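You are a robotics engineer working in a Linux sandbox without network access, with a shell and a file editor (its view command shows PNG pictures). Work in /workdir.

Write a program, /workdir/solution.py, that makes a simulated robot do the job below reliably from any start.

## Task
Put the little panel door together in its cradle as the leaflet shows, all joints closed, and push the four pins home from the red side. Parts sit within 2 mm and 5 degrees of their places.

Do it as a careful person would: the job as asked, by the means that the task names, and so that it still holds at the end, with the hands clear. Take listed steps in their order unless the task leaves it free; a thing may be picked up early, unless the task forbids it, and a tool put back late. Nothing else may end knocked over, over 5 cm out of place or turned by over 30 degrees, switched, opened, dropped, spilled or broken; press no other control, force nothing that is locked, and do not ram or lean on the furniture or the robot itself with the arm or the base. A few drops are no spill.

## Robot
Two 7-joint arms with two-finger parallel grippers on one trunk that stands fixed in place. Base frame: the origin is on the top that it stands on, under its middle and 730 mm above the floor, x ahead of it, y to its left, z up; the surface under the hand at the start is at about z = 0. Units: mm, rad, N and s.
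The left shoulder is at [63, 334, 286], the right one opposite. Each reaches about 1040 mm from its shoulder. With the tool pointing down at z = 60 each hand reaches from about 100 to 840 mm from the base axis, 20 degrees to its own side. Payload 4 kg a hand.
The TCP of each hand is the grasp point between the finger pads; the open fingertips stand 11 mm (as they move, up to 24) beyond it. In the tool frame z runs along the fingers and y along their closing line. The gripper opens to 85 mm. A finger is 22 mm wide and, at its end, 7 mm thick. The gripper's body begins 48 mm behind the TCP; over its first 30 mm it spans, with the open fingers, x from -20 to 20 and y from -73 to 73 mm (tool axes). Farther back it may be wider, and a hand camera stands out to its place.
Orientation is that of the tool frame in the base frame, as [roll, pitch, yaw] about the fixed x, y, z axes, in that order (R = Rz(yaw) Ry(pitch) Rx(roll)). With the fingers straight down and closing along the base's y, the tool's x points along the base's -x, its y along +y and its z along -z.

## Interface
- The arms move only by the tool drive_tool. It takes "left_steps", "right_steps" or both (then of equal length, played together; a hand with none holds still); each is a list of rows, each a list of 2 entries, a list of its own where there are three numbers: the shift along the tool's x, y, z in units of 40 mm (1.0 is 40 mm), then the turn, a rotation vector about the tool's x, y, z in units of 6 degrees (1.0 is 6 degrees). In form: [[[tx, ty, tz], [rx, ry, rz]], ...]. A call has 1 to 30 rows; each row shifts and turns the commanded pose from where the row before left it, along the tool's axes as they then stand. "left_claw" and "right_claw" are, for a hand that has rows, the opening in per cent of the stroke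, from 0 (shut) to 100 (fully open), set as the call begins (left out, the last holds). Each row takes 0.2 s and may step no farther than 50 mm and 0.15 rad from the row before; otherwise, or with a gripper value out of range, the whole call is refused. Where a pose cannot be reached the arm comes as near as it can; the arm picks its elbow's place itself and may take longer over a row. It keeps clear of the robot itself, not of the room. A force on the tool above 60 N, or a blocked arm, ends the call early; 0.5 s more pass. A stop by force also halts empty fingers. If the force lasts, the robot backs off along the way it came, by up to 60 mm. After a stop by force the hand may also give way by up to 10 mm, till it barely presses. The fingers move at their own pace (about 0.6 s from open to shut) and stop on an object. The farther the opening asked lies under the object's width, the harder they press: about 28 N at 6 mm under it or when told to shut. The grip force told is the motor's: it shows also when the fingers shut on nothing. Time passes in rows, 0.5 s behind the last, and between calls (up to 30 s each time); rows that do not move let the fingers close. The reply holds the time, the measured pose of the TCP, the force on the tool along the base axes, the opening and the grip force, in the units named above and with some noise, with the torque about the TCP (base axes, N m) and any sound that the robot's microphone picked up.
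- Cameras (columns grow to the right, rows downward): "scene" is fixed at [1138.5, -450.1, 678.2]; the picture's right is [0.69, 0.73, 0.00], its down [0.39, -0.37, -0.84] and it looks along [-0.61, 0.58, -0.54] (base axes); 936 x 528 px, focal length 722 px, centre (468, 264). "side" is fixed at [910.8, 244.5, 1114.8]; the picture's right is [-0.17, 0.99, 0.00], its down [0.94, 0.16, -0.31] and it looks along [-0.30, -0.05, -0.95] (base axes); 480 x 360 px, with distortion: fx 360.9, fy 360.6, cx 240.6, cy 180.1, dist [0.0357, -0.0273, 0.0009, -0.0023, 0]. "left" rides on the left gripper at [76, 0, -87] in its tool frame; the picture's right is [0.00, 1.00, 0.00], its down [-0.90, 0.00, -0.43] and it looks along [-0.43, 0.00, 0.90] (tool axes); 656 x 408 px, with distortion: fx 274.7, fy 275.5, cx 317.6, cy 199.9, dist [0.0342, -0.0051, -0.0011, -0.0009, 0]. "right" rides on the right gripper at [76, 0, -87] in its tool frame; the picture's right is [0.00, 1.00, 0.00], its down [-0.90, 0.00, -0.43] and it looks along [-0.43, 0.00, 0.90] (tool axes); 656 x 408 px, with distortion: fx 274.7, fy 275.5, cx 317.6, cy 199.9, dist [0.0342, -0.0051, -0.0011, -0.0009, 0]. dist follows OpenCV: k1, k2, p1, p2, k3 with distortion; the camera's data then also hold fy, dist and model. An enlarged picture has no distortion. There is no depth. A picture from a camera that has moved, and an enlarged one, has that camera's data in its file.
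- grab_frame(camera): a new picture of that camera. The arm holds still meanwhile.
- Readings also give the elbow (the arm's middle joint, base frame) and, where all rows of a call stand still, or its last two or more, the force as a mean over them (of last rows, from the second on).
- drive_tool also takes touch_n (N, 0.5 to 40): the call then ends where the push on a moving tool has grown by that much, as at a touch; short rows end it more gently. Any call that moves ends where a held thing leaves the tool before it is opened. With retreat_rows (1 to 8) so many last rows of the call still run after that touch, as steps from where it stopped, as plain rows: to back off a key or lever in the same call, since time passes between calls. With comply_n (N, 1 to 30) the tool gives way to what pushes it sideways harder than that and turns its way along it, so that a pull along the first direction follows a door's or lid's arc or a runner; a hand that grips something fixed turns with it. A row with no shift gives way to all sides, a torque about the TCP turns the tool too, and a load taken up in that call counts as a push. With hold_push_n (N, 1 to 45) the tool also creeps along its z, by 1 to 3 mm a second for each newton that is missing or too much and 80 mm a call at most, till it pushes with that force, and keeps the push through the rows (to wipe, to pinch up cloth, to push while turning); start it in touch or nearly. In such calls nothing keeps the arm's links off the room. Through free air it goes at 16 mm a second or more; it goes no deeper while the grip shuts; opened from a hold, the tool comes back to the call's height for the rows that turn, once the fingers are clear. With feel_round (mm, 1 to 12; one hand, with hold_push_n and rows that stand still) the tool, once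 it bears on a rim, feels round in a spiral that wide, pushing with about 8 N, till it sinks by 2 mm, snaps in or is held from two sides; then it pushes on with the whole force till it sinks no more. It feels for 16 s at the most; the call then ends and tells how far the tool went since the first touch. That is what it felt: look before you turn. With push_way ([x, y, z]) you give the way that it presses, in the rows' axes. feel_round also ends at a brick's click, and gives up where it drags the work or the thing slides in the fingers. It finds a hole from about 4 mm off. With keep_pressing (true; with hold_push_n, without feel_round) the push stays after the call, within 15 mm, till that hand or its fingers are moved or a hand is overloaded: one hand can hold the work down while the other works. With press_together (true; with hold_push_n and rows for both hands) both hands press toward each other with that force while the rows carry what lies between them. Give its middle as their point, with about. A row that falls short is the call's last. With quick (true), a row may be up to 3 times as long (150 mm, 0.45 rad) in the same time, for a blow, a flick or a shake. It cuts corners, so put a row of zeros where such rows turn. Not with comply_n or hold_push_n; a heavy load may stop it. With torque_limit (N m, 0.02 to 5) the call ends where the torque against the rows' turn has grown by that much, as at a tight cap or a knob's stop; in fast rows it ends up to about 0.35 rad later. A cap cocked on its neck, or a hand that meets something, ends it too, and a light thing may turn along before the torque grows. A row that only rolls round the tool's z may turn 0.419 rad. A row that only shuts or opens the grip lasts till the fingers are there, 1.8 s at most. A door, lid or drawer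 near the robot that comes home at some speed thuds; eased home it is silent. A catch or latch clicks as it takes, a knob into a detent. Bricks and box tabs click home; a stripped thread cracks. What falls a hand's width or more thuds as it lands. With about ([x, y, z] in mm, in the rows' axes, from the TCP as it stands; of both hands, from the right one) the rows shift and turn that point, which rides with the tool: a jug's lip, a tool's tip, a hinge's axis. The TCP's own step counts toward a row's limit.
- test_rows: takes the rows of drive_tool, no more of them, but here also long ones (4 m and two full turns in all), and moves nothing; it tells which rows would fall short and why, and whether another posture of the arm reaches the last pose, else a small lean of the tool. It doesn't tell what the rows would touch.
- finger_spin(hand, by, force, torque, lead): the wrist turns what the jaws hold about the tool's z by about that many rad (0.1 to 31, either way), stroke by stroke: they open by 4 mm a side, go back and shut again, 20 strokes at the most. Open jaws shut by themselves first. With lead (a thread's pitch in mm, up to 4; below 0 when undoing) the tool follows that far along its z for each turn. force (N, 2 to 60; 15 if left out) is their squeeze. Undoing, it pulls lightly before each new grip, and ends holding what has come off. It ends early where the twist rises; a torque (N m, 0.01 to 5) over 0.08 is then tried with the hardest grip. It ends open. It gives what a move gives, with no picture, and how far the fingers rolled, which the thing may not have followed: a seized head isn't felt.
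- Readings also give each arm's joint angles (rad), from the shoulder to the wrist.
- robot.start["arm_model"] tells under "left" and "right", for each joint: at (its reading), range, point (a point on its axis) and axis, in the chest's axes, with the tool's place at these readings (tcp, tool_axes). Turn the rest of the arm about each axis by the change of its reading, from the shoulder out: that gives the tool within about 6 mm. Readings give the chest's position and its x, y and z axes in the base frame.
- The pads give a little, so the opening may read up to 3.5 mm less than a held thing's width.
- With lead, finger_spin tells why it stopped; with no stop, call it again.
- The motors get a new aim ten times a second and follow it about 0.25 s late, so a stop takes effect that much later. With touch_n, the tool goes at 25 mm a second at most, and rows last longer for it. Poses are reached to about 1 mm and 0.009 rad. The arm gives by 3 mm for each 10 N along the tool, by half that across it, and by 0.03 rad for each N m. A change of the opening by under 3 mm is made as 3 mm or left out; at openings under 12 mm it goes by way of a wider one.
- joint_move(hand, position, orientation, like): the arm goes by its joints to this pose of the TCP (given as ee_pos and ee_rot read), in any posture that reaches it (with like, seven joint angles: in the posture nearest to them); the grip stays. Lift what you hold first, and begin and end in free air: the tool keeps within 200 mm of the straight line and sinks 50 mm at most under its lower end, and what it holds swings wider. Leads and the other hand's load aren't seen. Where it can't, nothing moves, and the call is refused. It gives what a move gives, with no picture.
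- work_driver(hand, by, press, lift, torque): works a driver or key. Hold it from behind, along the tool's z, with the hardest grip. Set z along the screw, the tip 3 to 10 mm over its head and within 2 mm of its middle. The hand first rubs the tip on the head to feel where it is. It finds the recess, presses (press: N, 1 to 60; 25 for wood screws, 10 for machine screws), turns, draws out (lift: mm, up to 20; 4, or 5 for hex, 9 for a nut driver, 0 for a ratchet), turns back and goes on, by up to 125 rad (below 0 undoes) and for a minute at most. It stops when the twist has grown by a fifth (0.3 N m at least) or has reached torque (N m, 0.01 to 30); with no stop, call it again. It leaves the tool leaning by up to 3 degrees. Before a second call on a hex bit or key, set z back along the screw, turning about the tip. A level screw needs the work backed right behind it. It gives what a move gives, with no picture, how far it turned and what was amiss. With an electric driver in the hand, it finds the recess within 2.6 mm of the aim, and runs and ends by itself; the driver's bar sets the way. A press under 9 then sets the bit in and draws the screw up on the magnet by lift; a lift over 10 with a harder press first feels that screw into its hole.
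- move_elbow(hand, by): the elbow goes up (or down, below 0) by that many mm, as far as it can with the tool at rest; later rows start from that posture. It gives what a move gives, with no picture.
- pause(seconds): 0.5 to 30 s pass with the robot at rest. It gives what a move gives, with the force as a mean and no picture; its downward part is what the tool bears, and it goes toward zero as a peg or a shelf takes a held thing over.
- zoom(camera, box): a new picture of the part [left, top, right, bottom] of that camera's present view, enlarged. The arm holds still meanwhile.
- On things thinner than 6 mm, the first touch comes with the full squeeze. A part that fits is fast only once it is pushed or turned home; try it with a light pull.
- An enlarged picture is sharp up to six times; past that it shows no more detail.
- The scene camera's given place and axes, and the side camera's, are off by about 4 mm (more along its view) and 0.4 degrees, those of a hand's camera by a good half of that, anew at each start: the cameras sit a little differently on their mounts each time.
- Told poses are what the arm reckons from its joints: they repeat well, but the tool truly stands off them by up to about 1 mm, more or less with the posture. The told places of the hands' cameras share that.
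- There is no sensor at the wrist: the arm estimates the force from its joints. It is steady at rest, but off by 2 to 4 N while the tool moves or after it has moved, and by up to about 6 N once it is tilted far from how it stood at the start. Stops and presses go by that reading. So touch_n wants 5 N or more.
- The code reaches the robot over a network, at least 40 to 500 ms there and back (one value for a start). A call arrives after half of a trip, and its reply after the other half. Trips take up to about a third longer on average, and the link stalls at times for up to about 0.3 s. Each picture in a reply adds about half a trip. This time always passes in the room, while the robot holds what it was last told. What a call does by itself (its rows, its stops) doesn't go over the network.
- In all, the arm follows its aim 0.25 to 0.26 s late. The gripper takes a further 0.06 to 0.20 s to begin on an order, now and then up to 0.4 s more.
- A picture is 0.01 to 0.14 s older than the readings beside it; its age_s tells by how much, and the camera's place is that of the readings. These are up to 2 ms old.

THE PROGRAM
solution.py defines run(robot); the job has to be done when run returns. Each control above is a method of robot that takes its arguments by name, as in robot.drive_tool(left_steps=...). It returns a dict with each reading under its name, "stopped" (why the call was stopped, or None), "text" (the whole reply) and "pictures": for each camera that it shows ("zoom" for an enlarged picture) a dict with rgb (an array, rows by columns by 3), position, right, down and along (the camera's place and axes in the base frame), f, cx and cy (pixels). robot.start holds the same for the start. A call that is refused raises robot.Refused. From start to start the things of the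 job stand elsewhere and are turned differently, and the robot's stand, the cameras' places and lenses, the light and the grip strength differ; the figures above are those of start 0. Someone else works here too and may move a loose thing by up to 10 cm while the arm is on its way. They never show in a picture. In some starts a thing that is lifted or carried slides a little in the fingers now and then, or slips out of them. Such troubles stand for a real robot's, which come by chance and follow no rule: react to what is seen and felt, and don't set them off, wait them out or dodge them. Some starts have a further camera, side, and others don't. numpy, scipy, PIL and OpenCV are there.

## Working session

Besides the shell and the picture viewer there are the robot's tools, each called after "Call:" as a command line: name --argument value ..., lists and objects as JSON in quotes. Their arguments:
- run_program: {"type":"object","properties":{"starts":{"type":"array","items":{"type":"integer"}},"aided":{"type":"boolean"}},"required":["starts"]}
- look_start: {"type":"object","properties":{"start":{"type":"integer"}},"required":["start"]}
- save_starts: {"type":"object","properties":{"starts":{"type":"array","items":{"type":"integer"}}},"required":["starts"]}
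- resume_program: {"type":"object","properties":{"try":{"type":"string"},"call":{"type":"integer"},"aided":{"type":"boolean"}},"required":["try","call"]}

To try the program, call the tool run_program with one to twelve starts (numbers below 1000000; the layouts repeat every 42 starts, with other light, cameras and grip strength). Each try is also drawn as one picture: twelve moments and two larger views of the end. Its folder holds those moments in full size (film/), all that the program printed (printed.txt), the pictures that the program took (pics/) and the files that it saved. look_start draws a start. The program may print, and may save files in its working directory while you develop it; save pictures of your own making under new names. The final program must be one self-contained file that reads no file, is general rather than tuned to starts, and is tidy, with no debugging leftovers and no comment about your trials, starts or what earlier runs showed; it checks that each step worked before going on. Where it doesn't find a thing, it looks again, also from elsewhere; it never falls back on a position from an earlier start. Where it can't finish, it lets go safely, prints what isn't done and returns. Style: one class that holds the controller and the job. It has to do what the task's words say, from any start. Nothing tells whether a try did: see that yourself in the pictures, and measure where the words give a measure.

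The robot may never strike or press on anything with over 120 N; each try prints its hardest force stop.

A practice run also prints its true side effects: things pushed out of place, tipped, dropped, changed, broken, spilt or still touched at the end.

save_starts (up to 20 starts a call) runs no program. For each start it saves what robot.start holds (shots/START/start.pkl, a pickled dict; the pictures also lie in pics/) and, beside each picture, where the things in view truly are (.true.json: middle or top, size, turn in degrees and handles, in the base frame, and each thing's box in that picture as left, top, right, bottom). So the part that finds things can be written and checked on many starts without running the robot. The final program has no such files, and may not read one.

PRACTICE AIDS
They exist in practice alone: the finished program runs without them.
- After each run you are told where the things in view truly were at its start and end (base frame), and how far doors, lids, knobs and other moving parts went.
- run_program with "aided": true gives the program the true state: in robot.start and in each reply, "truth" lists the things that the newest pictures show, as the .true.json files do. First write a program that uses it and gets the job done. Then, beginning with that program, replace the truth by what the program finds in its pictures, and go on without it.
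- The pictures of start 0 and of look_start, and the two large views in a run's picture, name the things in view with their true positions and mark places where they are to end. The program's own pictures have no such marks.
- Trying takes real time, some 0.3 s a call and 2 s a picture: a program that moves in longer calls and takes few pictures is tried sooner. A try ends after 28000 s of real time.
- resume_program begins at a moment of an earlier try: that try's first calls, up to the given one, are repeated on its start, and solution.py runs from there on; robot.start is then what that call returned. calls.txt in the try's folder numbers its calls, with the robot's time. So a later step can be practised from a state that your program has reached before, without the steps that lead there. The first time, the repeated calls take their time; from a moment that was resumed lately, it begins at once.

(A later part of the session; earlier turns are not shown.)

Call:
run_program --starts '[28,29,30,31,32,33,34,35,36,37,38,39]'

```text
start 28: the program ran to its end; ended at 2708 s after 1151 calls; force stops 0; side effects: none; picture: runs/038_start28/film.png
truly, at the start (base frame, mm): door cradle middle [528.0, 318.0, 32.0], turned -179.0 degrees; oak stile middle [555.0, -12.0, 27.0], turned -175.0 degrees; oak stile middle [561.0, -81.0, 27.0], turned -175.0 degrees; drawbore pin middle [465.0, -181.0, 37.0], turned 147.0 degrees; drawbore pin middle [576.0, -201.0, 16.0], turned 97.0 degrees; drawbore pin middle [676.0, -278.0, 7.0], turned 3.0 degrees; drawbore pin middle [655.0, 44.0, 26.0], turned -48.0 degrees; oak end rail middle [654.0, 644.0, 18.0], turned -125.0 degrees; oak centre rail middle [549.0, 666.0, 18.0], turned 153.0 degrees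; oak end rail middle [410.0, 544.0, 15.0], turned -172.0 degrees; raised walnut panel middle [681.0, 509.0, 78.0], turned 92.0 degrees; raised walnut panel middle [583.0, 586.0, 78.0], turned 92.0 degrees; door leaflet middle [252.0, 264.0, 133.0], turned 89.0 degrees; stile and pin board middle [563.0, -96.0, 18.0], turned 95.0 degrees; rail and panel board middle [579.0, 545.0, 25.0], turned 92.0 degrees
truly, at the end (base frame, mm): door cradle middle [528.0, 317.0, 32.0], turned -179.0 degrees; oak stile middle [529.0, 317.0, 57.0], turned 1.0 degrees; oak stile middle [529.0, 317.0, 211.0], turned -179.0 degrees; drawbore pin middle [465.0, -180.0, 37.0], turned 148.0 degrees; drawbore pin middle [412.0, 327.0, 205.0], turned 167.0 degrees; drawbore pin middle [412.0, 328.0, 63.0], turned -5.0 degrees; drawbore pin middle [646.0, 331.0, 63.0], turned 1.0 degrees; oak end rail middle [412.0, 316.0, 134.0], turned 1.0 degrees; oak centre rail middle [528.0, 317.0, 134.0], turned -179.0 degrees; oak end rail middle [646.0, 319.0, 134.0], turned -179.0 degrees; raised walnut panel middle [470.0, 317.0, 134.0], turned -180.0 degrees; raised walnut panel middle [588.0, 318.0, 134.0], turned 1.0 degrees; black star knob middle [415.0, -555.0, 14.0], turned -90.0 degrees; new featherboard middle [316.0, -455.0, 7.0], turned 176.0 degrees; rail and panel board middle [580.0, 545.0, 25.0], turned 92.0 degrees
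Stopped: the first upper pin does not go in. Not done: first upper pin

start 29: the program ran to its end; ended at 1086 s after 649 calls; force stops 0; side effects: none; picture: runs/038_start29/film.png
truly, at the start (base frame, mm): door cradle middle [488.0, 120.0, 32.0], turned 45.0 degrees; oak stile middle [361.0, -64.0, 27.0], turned 135.0 degrees; oak stile middle [311.0, -113.0, 27.0], turned 135.0 degrees; drawbore pin middle [207.0, -92.0, 16.0], turned 75.0 degrees; drawbore pin middle [207.0, -221.0, 26.0], turned 171.0 degrees; drawbore pin middle [184.0, -191.0, 26.0], turned -55.0 degrees; drawbore pin middle [380.0, -251.0, 16.0], turned -63.0 degrees; oak end rail middle [714.0, 64.0, 9.0], turned -178.0 degrees; oak centre rail middle [706.0, 494.0, 17.0], turned 109.0 degrees; oak end rail middle [699.0, 256.0, 27.0], turned 90.0 degrees; raised walnut panel middle [808.0, 209.0, 78.0], turned 49.0 degrees; raised walnut panel middle [789.0, 331.0, 78.0], turned 49.0 degrees; door leaflet middle [292.0, 283.0, 133.0], turned 45.0 degrees; stile and pin board middle [301.0, -124.0, 18.0], turned 45.0 degrees; rail and panel board middle [759.0, 304.0, 25.0], turned 49.0 degrees
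truly, at the end (base frame, mm): door cradle middle [488.0, 121.0, 32.0], turned 45.0 degrees; oak stile middle [487.0, 120.0, 57.0], turned -135.0 degrees; oak stile middle [487.0, 120.0, 211.0], turned 45.0 degrees; drawbore pin middle [412.0, 29.0, 205.0], turned 44.0 degrees; drawbore pin middle [579.0, 195.0, 63.0], turned 63.0 degrees; drawbore pin middle [577.0, 195.0, 205.0], turned 44.0 degrees; oak end rail middle [570.0, 203.0, 134.0], turned -135.0 degrees; oak centre rail middle [487.0, 120.0, 134.0], turned 45.0 degrees; oak end rail middle [404.0, 37.0, 134.0], turned 45.0 degrees; raised walnut panel middle [528.0, 161.0, 134.0], turned 45.0 degrees; raised walnut panel middle [445.0, 78.0, 134.0], turned -135.0 degrees
The door is assembled and pinned.

start 30: the program ran to its end; ended at 1125 s after 610 calls; force stops 0; side effects: none; picture: runs/038_start30/film.png
truly, at the start (base frame, mm): door cradle middle [530.0, 206.0, 32.0], turned -4.0 degrees; oak stile middle [581.0, -37.0, 27.0], turned -169.0 degrees; oak stile middle [557.0, -118.0, 27.0], turned -177.0 degrees; drawbore pin middle [670.0, -251.0, 17.0], turned 132.0 degrees; drawbore pin middle [504.0, -326.0, 7.0], turned 180.0 degrees; drawbore pin middle [657.0, -178.0, 16.0], turned 89.0 degrees; drawbore pin middle [526.0, -180.0, 16.0], turned -118.0 degrees; oak end rail middle [691.0, 537.0, 18.0], turned 0.0 degrees; oak centre rail middle [581.0, 619.0, 17.0], turned -125.0 degrees; oak end rail middle [498.0, 606.0, 21.0], turned 177.0 degrees; raised walnut panel middle [644.0, 438.0, 78.0], turned 85.0 degrees; raised walnut panel middle [557.0, 527.0, 78.0], turned 85.0 degrees; door leaflet middle [259.0, 196.0, 133.0], turned 89.0 degrees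; stile and pin board middle [558.0, -133.0, 18.0], turned 93.0 degrees; rail and panel board middle [548.0, 487.0, 25.0], turned 85.0 degrees; orange featherboard middle [316.0, -410.0, 7.0], turned -179.0 degrees
truly, at the end (base frame, mm): door cradle middle [530.0, 206.0, 32.0], turned -4.0 degrees; oak stile middle [530.0, 206.0, 57.0], turned -4.0 degrees; oak stile middle [530.0, 206.0, 211.0], turned 176.0 degrees; drawbore pin middle [413.0, 204.0, 205.0], turned -5.0 degrees; drawbore pin middle [413.0, 203.0, 63.0], turned -5.0 degrees; drawbore pin middle [646.0, 187.0, 205.0], turned -5.0 degrees; drawbore pin middle [646.0, 186.0, 63.0], turned -2.0 degrees; oak end rail middle [414.0, 215.0, 134.0], turned -4.0 degrees; oak centre rail middle [530.0, 206.0, 134.0], turned -4.0 degrees; oak end rail middle [647.0, 198.0, 134.0], turned 176.0 degrees; raised walnut panel middle [472.0, 210.0, 134.0], turned 176.0 degrees; raised walnut panel middle [588.0, 202.0, 134.0], turned 176.0 degrees; black star knob middle [415.0, -605.0, 14.0], turned -90.0 degrees; new featherboard middle [316.0, -505.0, 7.0], turned 176.0 degrees; rail and panel board middle [547.0, 487.0, 25.0], turned 85.0 degrees
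The door is assembled and pinned.

start 31: the program ran to its end; ended at 1038 s after 581 calls; force stops 0; side effects: none; picture: runs/038_start31/film.png
truly, at the start (base frame, mm): door cradle middle [621.0, 180.0, 32.0], turned -76.0 degrees; oak stile middle [458.0, -158.0, 27.0], turned 173.0 degrees; oak stile middle [550.0, -113.0, 27.0], turned 179.0 degrees; drawbore pin middle [714.0, -258.0, 7.0], turned -59.0 degrees; drawbore pin middle [484.0, -71.0, 16.0], turned 106.0 degrees; drawbore pin middle [425.0, -230.0, 16.0], turned -129.0 degrees; drawbore pin middle [389.0, -205.0, 26.0], turned 173.0 degrees; oak end rail middle [655.0, 380.0, 43.0], turned 104.0 degrees; oak centre rail middle [602.0, 589.0, 18.0], turned 165.0 degrees; oak end rail middle [501.0, 497.0, 81.0], turned -89.0 degrees; raised walnut panel middle [638.0, 454.0, 78.0], turned 91.0 degrees; raised walnut panel middle [543.0, 532.0, 78.0], turned 91.0 degrees; stile and pin board middle [550.0, -128.0, 18.0], turned 89.0 degrees; door leaflet middle [259.0, 269.0, 133.0], turned 88.0 degrees; orange featherboard middle [316.0, -410.0, 7.0], turned -179.0 degrees; rail and panel board middle [538.0, 492.0, 25.0], turned 91.0 degrees
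truly, at the end (base frame, mm): door cradle middle [621.0, 180.0, 32.0], turned -76.0 degrees; oak stile middle [621.0, 180.0, 57.0], turned -76.0 degrees; oak stile middle [622.0, 180.0, 211.0], turned 104.0 degrees; drawbore pin middle [639.0, 64.0, 205.0], turned -79.0 degrees; drawbore pin middle [581.0, 290.0, 63.0], turned -76.0 degrees; drawbore pin middle [582.0, 291.0, 205.0], turned -76.0 degrees; drawbore pin middle [639.0, 64.0, 63.0], turned -72.0 degrees; oak end rail middle [651.0, 67.0, 134.0], turned 104.0 degrees; oak centre rail middle [621.0, 180.0, 134.0], turned -75.0 degrees; oak end rail middle [592.0, 294.0, 134.0], turned -76.0 degrees; raised walnut panel middle [607.0, 237.0, 134.0], turned -76.0 degrees; raised walnut panel middle [636.0, 123.0, 134.0], turned -76.0 degrees; black star knob middle [415.0, -605.0, 14.0], turned -90.0 degrees; new featherboard middle [316.0, -505.0, 7.0], turned 176.0 degrees; rail and panel board middle [537.0, 491.0, 25.0], turned 91.0 degrees
The door is assembled and pinned.

start 32: the program ran to its end; ended at 1149 s after 658 calls; force stops 0; side effects: none; picture: runs/038_start32/film.png
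truly, at the start (base frame, mm): door cradle middle [574.0, 213.0, 32.0], turned 178.0 degrees; oak stile middle [565.0, -42.0, 27.0], turned 171.0 degrees; oak stile middle [554.0, -112.0, 27.0], turned 171.0 degrees; drawbore pin middle [475.0, -152.0, 17.0], turned -120.0 degrees; drawbore pin middle [506.0, -249.0, 16.0], turned -17.0 degrees; drawbore pin middle [615.0, -85.0, 17.0], turned 105.0 degrees; drawbore pin middle [707.0, -13.0, 7.0], turned -105.0 degrees; oak end rail middle [556.0, 432.0, 21.0], turned -55.0 degrees; oak centre rail middle [524.0, 599.0, 18.0], turned -102.0 degrees; oak end rail middle [679.0, 540.0, 18.0], turned -125.0 degrees; raised walnut panel middle [640.0, 443.0, 78.0], turned 93.0 degrees; raised walnut panel middle [541.0, 519.0, 78.0], turned 93.0 degrees; door leaflet middle [265.0, 180.0, 133.0], turned 90.0 degrees; stile and pin board middle [552.0, -126.0, 18.0], turned 81.0 degrees; rail and panel board middle [538.0, 479.0, 25.0], turned 93.0 degrees
truly, at the end (base frame, mm): door cradle middle [574.0, 213.0, 32.0], turned 178.0 degrees; oak stile middle [574.0, 213.0, 57.0], turned 178.0 degrees; oak stile middle [574.0, 212.0, 211.0], turned -2.0 degrees; drawbore pin middle [691.0, 221.0, 63.0], turned -178.0 degrees; drawbore pin middle [457.0, 227.0, 205.0], turned -179.0 degrees; drawbore pin middle [457.0, 227.0, 63.0], turned 177.0 degrees; drawbore pin middle [691.0, 221.0, 205.0], turned 176.0 degrees; oak end rail middle [691.0, 209.0, 134.0], turned 178.0 degrees; oak centre rail middle [574.0, 213.0, 134.0], turned -2.0 degrees; oak end rail middle [457.0, 216.0, 134.0], turned -2.0 degrees; raised walnut panel middle [515.0, 214.0, 134.0], turned 178.0 degrees; raised walnut panel middle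 [632.0, 211.0, 134.0], turned 178.0 degrees; black star knob middle [415.0, -605.0, 14.0], turned -90.0 degrees; new featherboard middle [316.0, -505.0, 7.0], turned 176.0 degrees; rail and panel board middle [537.0, 479.0, 25.0], turned 93.0 degrees
The door is assembled and pinned.

start 33: the program ran to its end; ended at 1114 s after 621 calls; force stops 0; side effects: none; picture: runs/038_start33/film.png
truly, at the start (base frame, mm): door cradle middle [510.0, 180.0, 32.0], turned 90.0 degrees; oak stile middle [563.0, -58.0, 27.0], turned 175.0 degrees; oak stile middle [557.0, -128.0, 27.0], turned 175.0 degrees; drawbore pin middle [536.0, -20.0, 16.0], turned 71.0 degrees; drawbore pin middle [477.0, -184.0, 16.0], turned -101.0 degrees; drawbore pin middle [563.0, -262.0, 16.0], turned -155.0 degrees; drawbore pin middle [714.0, -212.0, 11.0], turned 61.0 degrees; oak end rail middle [353.0, 409.0, 10.0], turned -51.0 degrees; oak centre rail middle [540.0, 483.0, 18.0], turned 41.0 degrees; oak end rail middle [524.0, 441.0, 41.0], turned 106.0 degrees; raised walnut panel middle [664.0, 518.0, 78.0], turned 97.0 degrees; raised walnut panel middle [560.0, 587.0, 78.0], turned 97.0 degrees; stile and pin board middle [556.0, -142.0, 18.0], turned 85.0 degrees; door leaflet middle [261.0, 140.0, 133.0], turned 89.0 degrees; orange featherboard middle [316.0, -410.0, 7.0], turned -179.0 degrees; rail and panel board middle [560.0, 546.0, 25.0], turned 97.0 degrees
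truly, at the end (base frame, mm): door cradle middle [510.0, 180.0, 32.0], turned 90.0 degrees; oak stile middle [510.0, 179.0, 57.0], turned -90.0 degrees; oak stile middle [510.0, 179.0, 211.0], turned 90.0 degrees; drawbore pin middle [522.0, 63.0, 63.0], turned 91.0 degrees; drawbore pin middle [521.0, 296.0, 205.0], turned 91.0 degrees; drawbore pin middle [522.0, 62.0, 205.0], turned -76.0 degrees; drawbore pin middle [522.0, 297.0, 63.0], turned -103.0 degrees; oak end rail middle [510.0, 296.0, 134.0], turned -90.0 degrees; oak centre rail middle [510.0, 179.0, 134.0], turned 90.0 degrees; oak end rail middle [510.0, 62.0, 134.0], turned 90.0 degrees; raised walnut panel middle [510.0, 237.0, 134.0], turned 90.0 degrees; raised walnut panel middle [510.0, 120.0, 134.0], turned -90.0 degrees; black star knob middle [415.0, -605.0, 14.0], turned -90.0 degrees; new featherboard middle [316.0, -505.0, 7.0], turned 176.0 degrees; rail and panel board middle [560.0, 546.0, 25.0], turned 97.0 degrees
The door is assembled and pinned.

start 34: the program ran to its end; ended at 1243 s after 649 calls; force stops 0; side effects: none; picture: runs/038_start34/film.png
truly, at the start (base frame, mm): door cradle middle [510.0, 180.0, 32.0], turned 90.0 degrees; oak stile middle [530.0, -18.0, 27.0], turned 175.0 degrees; oak stile middle [548.0, -118.0, 27.0], turned 175.0 degrees; drawbore pin middle [597.0, -295.0, 7.0], turned 97.0 degrees; drawbore pin middle [467.0, -156.0, 16.0], turned 39.0 degrees; drawbore pin middle [600.0, -168.0, 16.0], turned -82.0 degrees; drawbore pin middle [558.0, -231.0, 16.0], turned 72.0 degrees; oak end rail middle [400.0, 289.0, 18.0], turned 75.0 degrees; oak centre rail middle [496.0, 355.0, 49.0], turned 0.0 degrees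; oak end rail middle [418.0, 516.0, 37.0], turned 83.0 degrees; raised walnut panel middle [641.0, 438.0, 78.0], turned 88.0 degrees; raised walnut panel middle [548.0, 521.0, 78.0], turned 88.0 degrees; stile and pin board middle [547.0, -133.0, 18.0], turned 85.0 degrees; door leaflet middle [256.0, 143.0, 133.0], turned 88.0 degrees; rail and panel board middle [542.0, 481.0, 25.0], turned 88.0 degrees; orange featherboard middle [316.0, -410.0, 7.0], turned -179.0 degrees
truly, at the end (base frame, mm): door cradle middle [510.0, 180.0, 32.0], turned 90.0 degrees; oak stile middle [510.0, 179.0, 57.0], turned 90.0 degrees; oak stile middle [510.0, 179.0, 211.0], turned -90.0 degrees; drawbore pin middle [521.0, 63.0, 63.0], turned -92.0 degrees; drawbore pin middle [521.0, 296.0, 63.0], turned 94.0 degrees; drawbore pin middle [521.0, 62.0, 205.0], turned -86.0 degrees; drawbore pin middle [522.0, 296.0, 205.0], turned -96.0 degrees; oak end rail middle [510.0, 296.0, 134.0], turned -90.0 degrees; oak centre rail middle [510.0, 179.0, 134.0], turned 90.0 degrees; oak end rail middle [510.0, 62.0, 134.0], turned 90.0 degrees; raised walnut panel middle [510.0, 237.0, 134.0], turned 90.0 degrees; raised walnut panel middle [510.0, 120.0, 134.0], turned 90.0 degrees; black star knob middle [415.0, -605.0, 14.0], turned -90.0 degrees; new featherboard middle [316.0, -505.0, 7.0], turned 176.0 degrees; rail and panel board middle [542.0, 481.0, 25.0], turned 88.0 degrees
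The door is assembled and pinned.

start 35: the program ran to its end; ended at 1095 s after 581 calls; force stops 0; side effects: none; picture: runs/038_start35/film.png
truly, at the start (base frame, mm): door cradle middle [562.0, 155.0, 32.0], turned 176.0 degrees; oak stile middle [544.0, -25.0, 27.0], turned -174.0 degrees; oak stile middle [551.0, -95.0, 27.0], turned -174.0 degrees; drawbore pin middle [643.0, -145.0, 16.0], turned 110.0 degrees; drawbore pin middle [557.0, -213.0, 17.0], turned 72.0 degrees; drawbore pin middle [535.0, -247.0, 26.0], turned 75.0 degrees; drawbore pin middle [519.0, 9.0, 16.0], turned -94.0 degrees; oak end rail middle [400.0, 391.0, 18.0], turned 164.0 degrees; oak centre rail middle [698.0, 386.0, 18.0], turned 178.0 degrees; oak end rail middle [552.0, 550.0, 18.0], turned 87.0 degrees; raised walnut panel middle [651.0, 396.0, 78.0], turned 95.0 degrees; raised walnut panel middle [549.0, 467.0, 78.0], turned 95.0 degrees; stile and pin board middle [552.0, -110.0, 18.0], turned 96.0 degrees; rail and panel board middle [548.0, 426.0, 25.0], turned 95.0 degrees; door leaflet middle [253.0, 202.0, 133.0], turned 89.0 degrees
truly, at the end (base frame, mm): door cradle middle [562.0, 155.0, 32.0], turned 176.0 degrees; oak stile middle [563.0, 155.0, 57.0], turned -4.0 degrees; oak stile middle [563.0, 155.0, 211.0], turned -4.0 degrees; drawbore pin middle [447.0, 175.0, 205.0], turned 176.0 degrees; drawbore pin middle [680.0, 157.0, 205.0], turned 176.0 degrees; drawbore pin middle [680.0, 157.0, 63.0], turned 174.0 degrees; drawbore pin middle [447.0, 175.0, 63.0], turned 176.0 degrees; oak end rail middle [446.0, 164.0, 134.0], turned -4.0 degrees; oak centre rail middle [563.0, 155.0, 134.0], turned -4.0 degrees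; oak end rail middle [679.0, 146.0, 134.0], turned 175.0 degrees; raised walnut panel middle [621.0, 151.0, 134.0], turned -4.0 degrees; raised walnut panel middle [505.0, 159.0, 134.0], turned 176.0 degrees; black star knob middle [415.0, -605.0, 14.0], turned -90.0 degrees; new featherboard middle [316.0, -505.0, 7.0], turned 176.0 degrees
The door is assembled and pinned.

start 36: the program did not end by itself; ended at 119 s after 51 calls; force stops 0; side effects: none; picture: runs/038_start36/film.png
truly, at the start (base frame, mm): door cradle middle [544.0, 134.0, 32.0], turned -11.0 degrees; oak stile middle [538.0, -27.0, 27.0], turned -177.0 degrees; oak stile middle [542.0, -97.0, 27.0], turned -177.0 degrees; drawbore pin middle [612.0, -232.0, 18.0], turned 3.0 degrees; drawbore pin middle [698.0, -210.0, 16.0], turned -165.0 degrees; drawbore pin middle [690.0, -17.0, 24.0], turned 3.0 degrees; drawbore pin middle [619.0, -59.0, 16.0], turned -71.0 degrees; oak end rail middle [492.0, 446.0, 26.0], turned -35.0 degrees; oak centre rail middle [293.0, 597.0, 10.0], turned 93.0 degrees; oak end rail middle [555.0, 467.0, 18.0], turned -124.0 degrees; raised walnut panel middle [617.0, 535.0, 78.0], turned 95.0 degrees; raised walnut panel middle [515.0, 606.0, 78.0], turned 95.0 degrees; door leaflet middle [253.0, 145.0, 133.0], turned 87.0 degrees; stile and pin board middle [542.0, -112.0, 18.0], turned 93.0 degrees; rail and panel board middle [514.0, 566.0, 25.0], turned 95.0 degrees
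truly, at the end (base frame, mm): door cradle middle [544.0, 134.0, 32.0], turned -11.0 degrees; oak stile middle [538.0, -27.0, 27.0], turned -177.0 degrees; oak stile middle [542.0, -97.0, 27.0], turned -177.0 degrees; drawbore pin middle [612.0, -232.0, 18.0], turned 3.0 degrees; drawbore pin middle [698.0, -210.0, 16.0], turned -165.0 degrees; drawbore pin middle [690.0, -17.0, 24.0], turned 3.0 degrees; drawbore pin middle [619.0, -59.0, 16.0], turned -71.0 degrees; oak end rail middle [492.0, 446.0, 26.0], turned -35.0 degrees; oak centre rail middle [293.0, 597.0, 10.0], turned 93.0 degrees; oak end rail middle [555.0, 467.0, 18.0], turned -124.0 degrees; raised walnut panel middle [617.0, 535.0, 78.0], turned 95.0 degrees; raised walnut panel middle [515.0, 606.0, 78.0], turned 95.0 degrees; stile and pin board middle [542.0, -112.0, 18.0], turned 93.0 degrees; rail and panel board middle [514.0, 566.0, 25.0], turned 95.0 degrees

start 37: the program ran to its end; ended at 1558 s after 758 calls; force stops 0; side effects: none; picture: runs/038_start37/film.png
truly, at the start (base frame, mm): door cradle middle [565.0, 112.0, 32.0], turned -179.0 degrees; oak stile middle [561.0, -54.0, 27.0], turned 178.0 degrees; oak stile middle [558.0, -124.0, 27.0], turned 178.0 degrees; drawbore pin middle [513.0, -167.0, 16.0], turned -74.0 degrees; drawbore pin middle [646.0, -192.0, 16.0], turned 87.0 degrees; drawbore pin middle [641.0, -261.0, 16.0], turned 178.0 degrees; drawbore pin middle [411.0, -194.0, 16.0], turned -36.0 degrees; oak end rail middle [584.0, 367.0, 18.0], turned -115.0 degrees; oak centre rail middle [428.0, 537.0, 18.0], turned 171.0 degrees; oak end rail middle [625.0, 693.0, 9.0], turned -40.0 degrees; raised walnut panel middle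 [667.0, 442.0, 78.0], turned 89.0 degrees; raised walnut panel middle [573.0, 523.0, 78.0], turned 89.0 degrees; stile and pin board middle [558.0, -139.0, 18.0], turned 88.0 degrees; door leaflet middle [282.0, 196.0, 133.0], turned 90.0 degrees; rail and panel board middle [568.0, 483.0, 25.0], turned 89.0 degrees; orange featherboard middle [316.0, -410.0, 7.0], turned -179.0 degrees
truly, at the end (base frame, mm): door cradle middle [565.0, 112.0, 32.0], turned -179.0 degrees; oak stile middle [565.0, 112.0, 57.0], turned 1.0 degrees; oak stile middle [565.0, 112.0, 211.0], turned -179.0 degrees; drawbore pin middle [682.0, 125.0, 63.0], turned 0.0 degrees; drawbore pin middle [681.0, 124.0, 205.0], turned -178.0 degrees; drawbore pin middle [448.0, 122.0, 63.0], turned -179.0 degrees; drawbore pin middle [448.0, 122.0, 205.0], turned -14.0 degrees; oak end rail middle [448.0, 110.0, 134.0], turned 1.0 degrees; oak centre rail middle [565.0, 112.0, 134.0], turned -179.0 degrees; oak end rail middle [682.0, 113.0, 134.0], turned -179.0 degrees; raised walnut panel middle [505.0, 111.0, 134.0], turned -179.0 degrees; raised walnut panel middle [622.0, 113.0, 134.0], turned 1.0 degrees; black star knob middle [415.0, -605.0, 14.0], turned -90.0 degrees; new featherboard middle [316.0, -505.0, 7.0], turned 176.0 degrees
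The door is assembled and pinned.

start 38: the program ran to its end; ended at 1071 s after 629 calls; force stops 0; side effects: none; picture: runs/038_start38/film.png
truly, at the start (base frame, mm): door cradle middle [549.0, 181.0, 32.0], turned 151.0 degrees; oak stile middle [550.0, -40.0, 27.0], turned 180.0 degrees; oak stile middle [550.0, -110.0, 27.0], turned 180.0 degrees; drawbore pin middle [474.0, -71.0, 16.0], turned -99.0 degrees; drawbore pin middle [390.0, -259.0, 26.0], turned 81.0 degrees; drawbore pin middle [635.0, -242.0, 16.0], turned -71.0 degrees; drawbore pin middle [373.0, -203.0, 7.0], turned 175.0 degrees; oak end rail middle [627.0, 587.0, 18.0], turned 64.0 degrees; oak centre rail middle [468.0, 292.0, 48.0], turned -16.0 degrees; oak end rail middle [751.0, 490.0, 9.0], turned -11.0 degrees; raised walnut panel middle [649.0, 445.0, 78.0], turned 90.0 degrees; raised walnut panel middle [555.0, 525.0, 78.0], turned 90.0 degrees; rail and panel board middle [550.0, 485.0, 25.0], turned 90.0 degrees; stile and pin board middle [550.0, -125.0, 18.0], turned 90.0 degrees; door leaflet middle [265.0, 180.0, 133.0], turned 90.0 degrees; orange featherboard middle [316.0, -410.0, 7.0], turned -179.0 degrees
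truly, at the end (base frame, mm): door cradle middle [549.0, 181.0, 32.0], turned 151.0 degrees; oak stile middle [549.0, 180.0, 57.0], turned -29.0 degrees; oak stile middle [549.0, 180.0, 211.0], turned 151.0 degrees; drawbore pin middle [657.0, 133.0, 63.0], turned 150.0 degrees; drawbore pin middle [453.0, 247.0, 63.0], turned 149.0 degrees; drawbore pin middle [657.0, 133.0, 205.0], turned 149.0 degrees; drawbore pin middle [453.0, 247.0, 205.0], turned -16.0 degrees; oak end rail middle [447.0, 237.0, 134.0], turned -29.0 degrees; oak centre rail middle [549.0, 180.0, 134.0], turned -29.0 degrees; oak end rail middle [652.0, 123.0, 134.0], turned 151.0 degrees; raised walnut panel middle [498.0, 209.0, 134.0], turned 151.0 degrees; raised walnut panel middle [600.0, 152.0, 134.0], turned -29.0 degrees; black star knob middle [415.0, -605.0, 14.0], turned -90.0 degrees; new featherboard middle [316.0, -505.0, 7.0], turned 176.0 degrees; rail and panel board middle [550.0, 485.0, 25.0], turned 90.0 degrees
The door is assembled and pinned.

start 39: the program ran to its end; ended at 1075 s after 630 calls; force stops 0; side effects: none; picture: runs/038_start39/film.png
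truly, at the start (base frame, mm): door cradle middle [510.0, 180.0, 32.0], turned 90.0 degrees; oak stile middle [580.0, -61.0, 27.0], turned -179.0 degrees; oak stile middle [581.0, -131.0, 27.0], turned -179.0 degrees; drawbore pin middle [664.0, -242.0, 16.0], turned 95.0 degrees; drawbore pin middle [628.0, -167.0, 16.0], turned -94.0 degrees; drawbore pin middle [568.0, -257.0, 16.0], turned -103.0 degrees; drawbore pin middle [574.0, -188.0, 16.0], turned 62.0 degrees; oak end rail middle [587.0, 399.0, 18.0], turned -114.0 degrees; oak centre rail middle [614.0, 620.0, 18.0], turned -17.0 degrees; oak end rail middle [611.0, 603.0, 78.0], turned -89.0 degrees; raised walnut panel middle [663.0, 483.0, 78.0], turned 93.0 degrees; raised walnut panel middle [563.0, 557.0, 78.0], turned 93.0 degrees; door leaflet middle [261.0, 117.0, 133.0], turned 87.0 degrees; stile and pin board middle [582.0, -146.0, 18.0], turned 91.0 degrees; rail and panel board middle [561.0, 517.0, 25.0], turned 93.0 degrees
truly, at the end (base frame, mm): door cradle middle [510.0, 180.0, 32.0], turned 90.0 degrees; oak stile middle [510.0, 180.0, 57.0], turned -90.0 degrees; oak stile middle [510.0, 181.0, 211.0], turned 90.0 degrees; drawbore pin middle [521.0, 63.0, 205.0], turned 76.0 degrees; drawbore pin middle [521.0, 64.0, 63.0], turned 88.0 degrees; drawbore pin middle [521.0, 297.0, 63.0], turned 91.0 degrees; drawbore pin middle [521.0, 297.0, 205.0], turned 90.0 degrees; oak end rail middle [510.0, 298.0, 134.0], turned -90.0 degrees; oak centre rail middle [510.0, 181.0, 134.0], turned 90.0 degrees; oak end rail middle [510.0, 63.0, 134.0], turned 90.0 degrees; raised walnut panel middle [510.0, 240.0, 134.0], turned 90.0 degrees; raised walnut panel middle [510.0, 123.0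, 134.0], turned -90.0 degrees; black star knob middle [415.0, -605.0, 14.0], turned -90.0 degrees; new featherboard middle [316.0, -505.0, 7.0], turned 176.0 degrees; rail and panel board middle [562.0, 517.0, 25.0], turned 93.0 degrees
The door is assembled and pinned.
```

```bash
cd /workdir; cat runs/038_start36/printed.txt; cat runs/038_start36/log.txt | cut -c1-200; tail -5 runs/038_start36/calls.txt; ls -la --time-style=full-iso runs/038_start36 | head -20; ls -la --time-style=full-iso runs/038_start35/log.txt runs/038_start37/log.txt runs/038_start37/board*
```

```text
9 cradle left 0.85 16.62
9 leaflet left 0.68 9.81
9 rail board left 0.74 10.36
13 POSTURE right 0.11 [0.2 0.0 0.0 1.5 -0.2 1.7 2.2] [0.1 0.0 -0.1 1.5 -0.2 1.7 2.2] time: 27.5 left_ee_pos: [399.9, 589.9, 420.1] left_ee_rot: [3.14, -0.001, -1.572] left_ft_force: [1.7, -0.4, -0.2] 
14 stile board right 0.81 8.40
20 calibrated right (0.81 0.50) [-0.6 4.2 1.5]
32   board [0.0 0.0 0.0][0.0 0.0 0.0] (0.79 1335.12)
32 found stile [536.8 -26.0 26.7] 0.88 1068.01 0.45
32 identify stile [536.8 -26.0 26.7] [-0.0 0.0 1.0] 1.85 6
32 found stile [540.3 -95.9 26.3] 0.91 561.44 0.37
32 identify stile [540.3 -95.9 26.3] [0.0 0.0 -1.0] 1.84 6
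32 found pin [697.2 -209.1 16.0] 0.80 111.01 0.71
32 found pin [617.6 -58.8 15.0] 0.75 110.53 0.66
32 found pin [611.7 -231.3 17.2] 0.81 108.40 0.64
32 search right [540.7 -111.0 -0.0] Counter({'rail': 3, 'panel': 2, 'pin': 1})
43   board [0.0 0.0 0.0][0.0 0.0 0.0] (0.79 1924.75)
43 search right [548.1 -280.7 -1.0] Counter({'rail': 3, 'panel': 2, 'pin': 1})
50   board [0.0 0.0 0.0][0.0 0.0 0.0] (0.76 1818.25)
50 search right [729.1 -68.8 -0.6] Counter({'rail': 3, 'panel': 2, 'pin': 1})
47 105.8 s zoom
48 109.8 s joint_move
49 110.8 s joint_move
50 110.8 s zoom
51 118.8 s joint_move
total 20952
drwxr-xr-x   4 agent agent    4096 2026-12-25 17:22:08.716976371 +0000 .
drwxr-xr-x 153 agent agent    4096 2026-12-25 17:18:06.904966171 +0000 ..
-rw-r--r--   1 agent agent 4892841 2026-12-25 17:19:19.648823279 +0000 board_032.pkl
-rw-r--r--   1 agent agent     933 1970-01-01 00:00:00.000000000 +0000 calls.txt
drwxr-xr-x   2 agent agent    4096 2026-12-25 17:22:08.704976370 +0000 film
-rw-r--r--   1 agent agent 1704710 1970-01-01 00:00:00.000000000 +0000 film.png
-rw-r--r--   1 agent agent    1208 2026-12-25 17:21:07.436973786 +0000 log.txt
drwxr-xr-x   2 agent agent    4096 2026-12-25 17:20:57.921046908 +0000 pics
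-rw-r--r--   1 agent agent       0 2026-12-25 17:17:07.135195108 +0000 printed.txt
-rw-r--r--   1 agent agent 7339676 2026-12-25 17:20:25.253692243 +0000 search_043.pkl
-rw-r--r--   1 agent agent 7339676 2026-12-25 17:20:57.928973385 +0000 search_050.pkl
-rw-r--r--   1 agent agent  145499 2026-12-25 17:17:06.595283061 +0000 solution.py
-rw-r--r-- 1 agent agent   22407 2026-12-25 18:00:05.729721341 +0000 runs/038_start35/log.txt
-rw-r--r-- 1 agent agent 4892841 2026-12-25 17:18:49.640967974 +0000 runs/038_start37/board_032.pkl
-rw-r--r-- 1 agent agent 4893847 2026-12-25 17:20:45.217529602 +0000 runs/038_start37/board_051.pkl
-rw-r--r-- 1 agent agent   27411 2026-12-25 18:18:25.191430007 +0000 runs/038_start37/log.txt
```

```bash
cd /workdir; grep -nE "PLAN.*pin|FAILED|found|search|DRAG|gone|hover pin|closed|REVERS|dragged" runs/038_start28/log.txt | awk -F: '$1>150 || /found/' | cut -c1-200 | tail -120
```

```text
357:565 hover pin [0.0 -0.2 -0.6][-0.4 0.0 -0.0] 0.81 77.74 0.76
359:570 closed [-0.7 -0.6 -0.3][-0.0 -0.1 -0.2] 14.80 [0.1 1.0 0.7]
383:597 PLAN first upper pin ((right second upper pin [1.2 2.0 5.3] 15 [0.2 -0.1 -1.0] [0.5 0.3 -0.8])) 0.80 1256.80
384:602 hover pin [-1.8 0.6 -0.2][-0.6 -2.1 2.2] 0.66 82.11 0.65
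386:605 hover pin [-0.3 -0.1 -0.3][-0.0 -0.6 0.2] 0.68 80.32 0.67
388:610 closed [-0.0 -0.4 -0.5][0.1 0.1 -0.2] 14.80 [1.4 -1.2 0.3]
391:614 FAILED pin
393:616 search left [607.8 237.1 0.0] Counter({'pin': 1})
395:630 found pin [748.6 61.4 8.0] 0.71 52.44 0.62
397:630 PLAN first upper pin ((left second upper pin [0.2 1.8 0.9] 15 [0.2 0.0 -1.0] [0.0 -0.3 -1.0])) 0.80 1332.20
398:633 hover pin [-1.0 1.1 -0.8][0.0 0.5 6.4] 0.84 81.65 0.65
400:636 hover pin [0.1 -0.0 -0.9][0.7 -3.2 -0.2] 0.88 84.52 0.65
402:641 closed [0.2 0.5 1.0][0.1 -0.2 0.0] 14.80 [0.6 -0.8 0.4]
422:666 PLAN first upper pin ((right None [1.1 1.1 1.7] 15 [-0.0 0.3 -1.0] [-0.0 0.3 -1.0]) (left first upper pin [0.3 1.4 0.6] 15 [0.0 -0.0 -1.0] [-0.0 0.0 -1.0])) 0.80 1393.90
423:671 hover pin [0.0 0.0 0.0][0.0 0.0 0.0] 0.11 81.84 -0.64
424:671 FAILED pin
425:671 search right [585.3 -223.6 0.0] Counter({'pin': 1})
427:682 search right [563.9 -64.3 0.2] Counter({'pin': 1})
429:688 search right [749.0 -261.0 0.4] Counter({'pin': 1})
431:694 search right [369.2 -251.4 0.4] Counter({'pin': 1})
433:701 search right [753.9 -69.1 0.2] Counter({'pin': 1})
435:705 search right [374.0 -59.6 0.2] Counter({'pin': 1})
437:711 search left [568.8 127.5 0.0] Counter({'pin': 1})
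439:720 search left [758.7 122.7 0.0] Counter({'pin': 1})
441:726 search left [378.8 132.3 0.0] Counter({'pin': 1})
443:734 search left [573.6 319.3 -0.1] Counter({'pin': 1})
445:742 search left [763.6 314.5 -0.1] Counter({'pin': 1})
447:749 search left [383.7 324.1 -0.1] Counter({'pin': 1})
449:758 search left [578.5 511.1 -0.3] Counter({'pin': 1})
451:766 search left [768.4 506.3 -0.3] Counter({'pin': 1})
453:772 search left [388.5 515.9 -0.3] Counter({'pin': 1})
456:778 found pin [530.5 373.6 42.6] 0.75 114.71 0.61
458:778 PLAN first upper pin ((left None [8.0 5.5 0.8] 52 [-0.0 -0.3 -1.0] [0.0 -0.0 -1.0]) (left first upper pin [0.3 1.4 0.6] 15 [0.0 -0.0 -1.0] [-0.0 0.0 -1.0])) -1.50 1729.00
459:781 hover pin [-2.0 0.2 0.5][0.4 1.3 -1.3] 0.67 73.59 0.49
461:784 hover pin [0.8 0.4 -0.3][0.5 -1.2 0.3] 0.73 71.81 0.59
463:789 closed [0.6 -0.0 1.5][0.2 -0.1 -0.1] 0.00 [2.3 0.0 1.4]
464:791 FAILED pin
465:791 search left [529.3 374.1 0.0] Counter({'pin': 1})
467:803 search left [580.2 511.9 -0.2] Counter({'pin': 1})
469:810 search left [385.3 324.2 0.1] Counter({'pin': 1})
471:819 found pin [576.8 374.2 42.9] 0.69 128.26 0.57
473:819 PLAN first upper pin ((left None [8.0 3.9 0.8] 52 [-0.0 -0.2 -1.0] [0.0 -0.0 -1.0]) (left first upper pin [0.3 1.4 0.6] 15 [0.0 -0.0 -1.0] [-0.0 0.0 -1.0])) 0.80 1836.90
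474:823 hover pin [1.4 -0.4 0.1][0.4 2.7 -3.2] 0.64 75.32 0.33
476:826 hover pin [-0.1 0.5 0.2][0.3 2.4 -1.7] 0.61 75.13 0.61
478:831 closed [-0.3 -0.2 1.3][-0.3 -0.2 0.0] 0.00 [1.2 -1.3 2.6]
479:833 FAILED pin
480:833 search left [578.1 374.4 0.0] Counter({'pin': 1})
483:846 search left [580.2 511.9 -0.2] Counter({'pin': 1})
485:852 search left [765.2 314.6 0.1] Counter({'pin': 1})
487:860 search left [385.3 324.2 0.1] Counter({'pin': 1})
489:869 search left [770.1 507.1 -0.2] Counter({'pin': 1})
491:875 search left [390.2 516.7 -0.2] Counter({'pin': 1})
494:881 search left [570.4 126.8 0.4] Counter({'pin': 1})
496:888 search left [760.4 122.0 0.4] Counter({'pin': 1})
498:894 found pin [500.8 379.5 50.6] 0.78 50.70 0.63
500:894 PLAN first upper pin ((left first upper pin [0.3 1.8 0.6] 15 [0.1 -0.3 -1.0] [-0.0 0.0 -1.0])) 0.80 2064.60
501:898 hover pin [1.8 1.0 -0.2][0.1 -0.7 -3.5] 0.51 86.57 0.07
503:901 hover pin [2.1 -0.3 0.0][0.1 -0.2 0.2] 0.51 87.68 -0.00
504:901 REVERSED at hover
505:902 FAILED pin
507:902 PLAN first upper pin ((left first upper pin [1.9 5.3 0.4] 15 [-0.0 -0.3 -1.0] [0.5 -0.2 -0.8])) -1.50 2084.20
508:905 hover pin [-8.3 -0.2 -0.0][-0.5 -0.3 -1.4] 0.68 51.15 0.40
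510:908 hover pin [-2.0 0.5 -0.3][-0.3 -1.0 -0.4] 0.65 55.07 0.34
512:913 closed [0.4 -1.0 -1.6][-0.2 -0.0 0.1] 0.00 [0.3 0.2 1.0]
513:915 FAILED pin
514:915 search left [473.9 373.6 0.0] Counter({'pin': 1})
516:928 search left [385.3 324.2 0.1] Counter({'pin': 1})
518:936 search left [575.3 319.4 0.1] Counter({'pin': 1})
520:944 found pin [499.6 372.3 41.5] 0.75 98.98 0.58
522:944 PLAN first upper pin ((left None [8.0 10.0 0.9] 52 [0.0 -0.2 -1.0] [-0.0 -0.0 -1.0]) (left first upper pin [0.3 1.4 0.6] 15 [-0.0 -0.0 -1.0] [-0.0 0.0 -1.0])) -1.50 2189.90
523:949 hover pin [2.6 -0.2 0.2][0.1 -1.6 -1.8] 0.69 72.43 0.32
524:949 REVERSED at hover
525:949 FAILED pin
527:949 PLAN first upper pin ((left None [2.2 1.7 2.0] 15 [-0.1 -0.3 -0.9] [-0.2 -0.5 -0.9]) (left first upper pin [0.3 1.5 0.6] 15 [-0.0 -0.0 -1.0] [-0.0 0.0 -1.0])) 0.80 2209.70
528:952 hover pin [2.4 -3.1 0.1][0.5 -1.4 -1.8] 0.56 85.98 0.35
530:955 hover pin [2.2 -0.5 0.0][0.2 0.0 -0.8] 0.58 84.63 0.30
532:960 closed [0.1 -1.0 -0.9][0.0 0.2 -0.1] 0.00 [-1.7 0.5 1.0]
533:962 FAILED pin
534:962 search left [530.0 374.5 0.0] Counter({'pin': 1})
537:975 search left [580.2 511.9 -0.2] Counter({'pin': 1})
539:981 search left [385.3 324.2 0.1] Counter({'pin': 1})
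541:990 search left [390.2 516.7 -0.2] Counter({'pin': 1})
544:997 found pin [563.5 374.0 42.5] 0.70 154.82 0.57
546:997 PLAN first upper pin ((left first upper pin [1.6 11.6 0.7] 15 [-0.0 -0.2 -1.0] [-0.0 0.0 -1.0])) -1.50 2342.00
547:1000 hover pin [3.2 -0.1 -0.3][-0.2 -2.7 -0.8] 0.60 85.97 0.49
549:1003 hover pin [0.2 0.3 0.1][0.1 1.7 -3.3] 0.58 85.55 0.25
551:1008 closed [-0.7 -0.2 -0.6][-0.0 0.3 -0.2] 0.00 [-0.4 -1.0 0.6]
552:1010 FAILED pin
553:1010 search left [566.9 374.2 0.0] Counter({'pin': 1})
555:1023 found pin [597.9 374.1 44.1] 0.60 79.87 0.68
557:1023 PLAN first upper pin ((left first upper pin [1.9 7.6 0.4] 15 [-0.1 -0.4 -0.9] [0.5 -0.2 -0.8])) -1.50 2396.70
558:1027 hover pin [-2.0 0.3 0.1][-0.0 -0.0 0.9] 0.48 75.23 0.65
559:1027 FAILED pin
560:1027 search left [596.0 374.4 0.0] Counter({'pin': 1})
562:1040 search left [580.2 511.9 -0.2] Counter({'pin': 1})
564:1047 found pin [460.7 372.1 42.0] 0.58 116.80 0.69
566:1047 PLAN first upper pin ((left None [8.0 15.3 0.8] 52 [-0.1 -0.3 -1.0] [0.0 -0.0 -1.0]) (left first upper pin [0.3 1.4 0.6] 15 [0.0 -0.0 -1.0] [-0.0 0.0 -1.0])) -1.50 2459.50
567:1050 hover pin [-0.7 0.0 0.3][0.3 1.4 -2.2] 0.55 66.30 0.63
569:1053 hover pin [0.0 0.9 -0.4][0.6 0.5 -1.5] 0.58 62.20 0.71
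571:1058 closed [3.2 0.8 2.3][0.4 -0.7 0.0] 0.00 [2.1 -0.3 5.7]
572:1060 FAILED pin
573:1060 search left [460.0 373.0 0.0] Counter({'pin': 1})
575:1074 found pin [593.1 374.9 46.3] 0.60 72.91 0.62
577:1074 PLAN first upper pin ((left first upper pin [1.6 4.7 0.7] 15 [0.1 -0.4 -0.9] [-0.0 0.0 -1.0])) 0.80 2517.60
578:1078 hover pin [-3.1 -1.3 -0.1][0.0 -2.4 0.2] 0.48 87.05 0.47
580:1081 hover pin [1.8 0.2 -0.1][-0.1 -0.4 0.2] 0.52 87.83 0.67
582:1086 closed [0.8 -0.3 -0.5][-0.3 -0.2 -0.1] 0.00 [-0.1 -0.7 1.4]
583:1088 FAILED pin
584:1088 search left [591.7 373.7 0.0] Counter({'pin': 1})
587:1101 search left [580.2 511.9 -0.2] Counter({'pin': 1})
589:1108 found pin [461.0 371.9 42.2] 0.59 119.08 0.69
591:1108 PLAN first upper pin ((left None [8.0 13.0 0.8] 52 [-0.1 -0.3 -1.0] [0.0 -0.0 -1.0]) (left first upper pin [0.3 1.4 0.6] 15 [0.0 -0.0 -1.0] [-0.0 0.0 -1.0])) -1.50 2593.70
592:1111 hover pin [-1.2 0.2 0.3][0.4 1.9 -2.6] 0.54 72.08 0.62
594:1114 hover pin [0.3 0.6 -0.4][0.9 0.7 -1.5] 0.56 63.69 0.68
596:1119 closed [1.3 1.1 2.3][0.1 -0.1 -0.3] 0.00 [1.1 -1.9 4.0]
597:1121 FAILED pin
598:1121 search left [460.2 372.8 0.0] Counter({'pin': 1})
600:1135 search left [575.3 319.4 0.1] Counter({'pin': 1})
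602:1143 search left [390.2 516.7 -0.2] Counter({'pin': 1})
605:1150 found pin [499.7 372.3 41.6] 0.72 120.24 0.56
```

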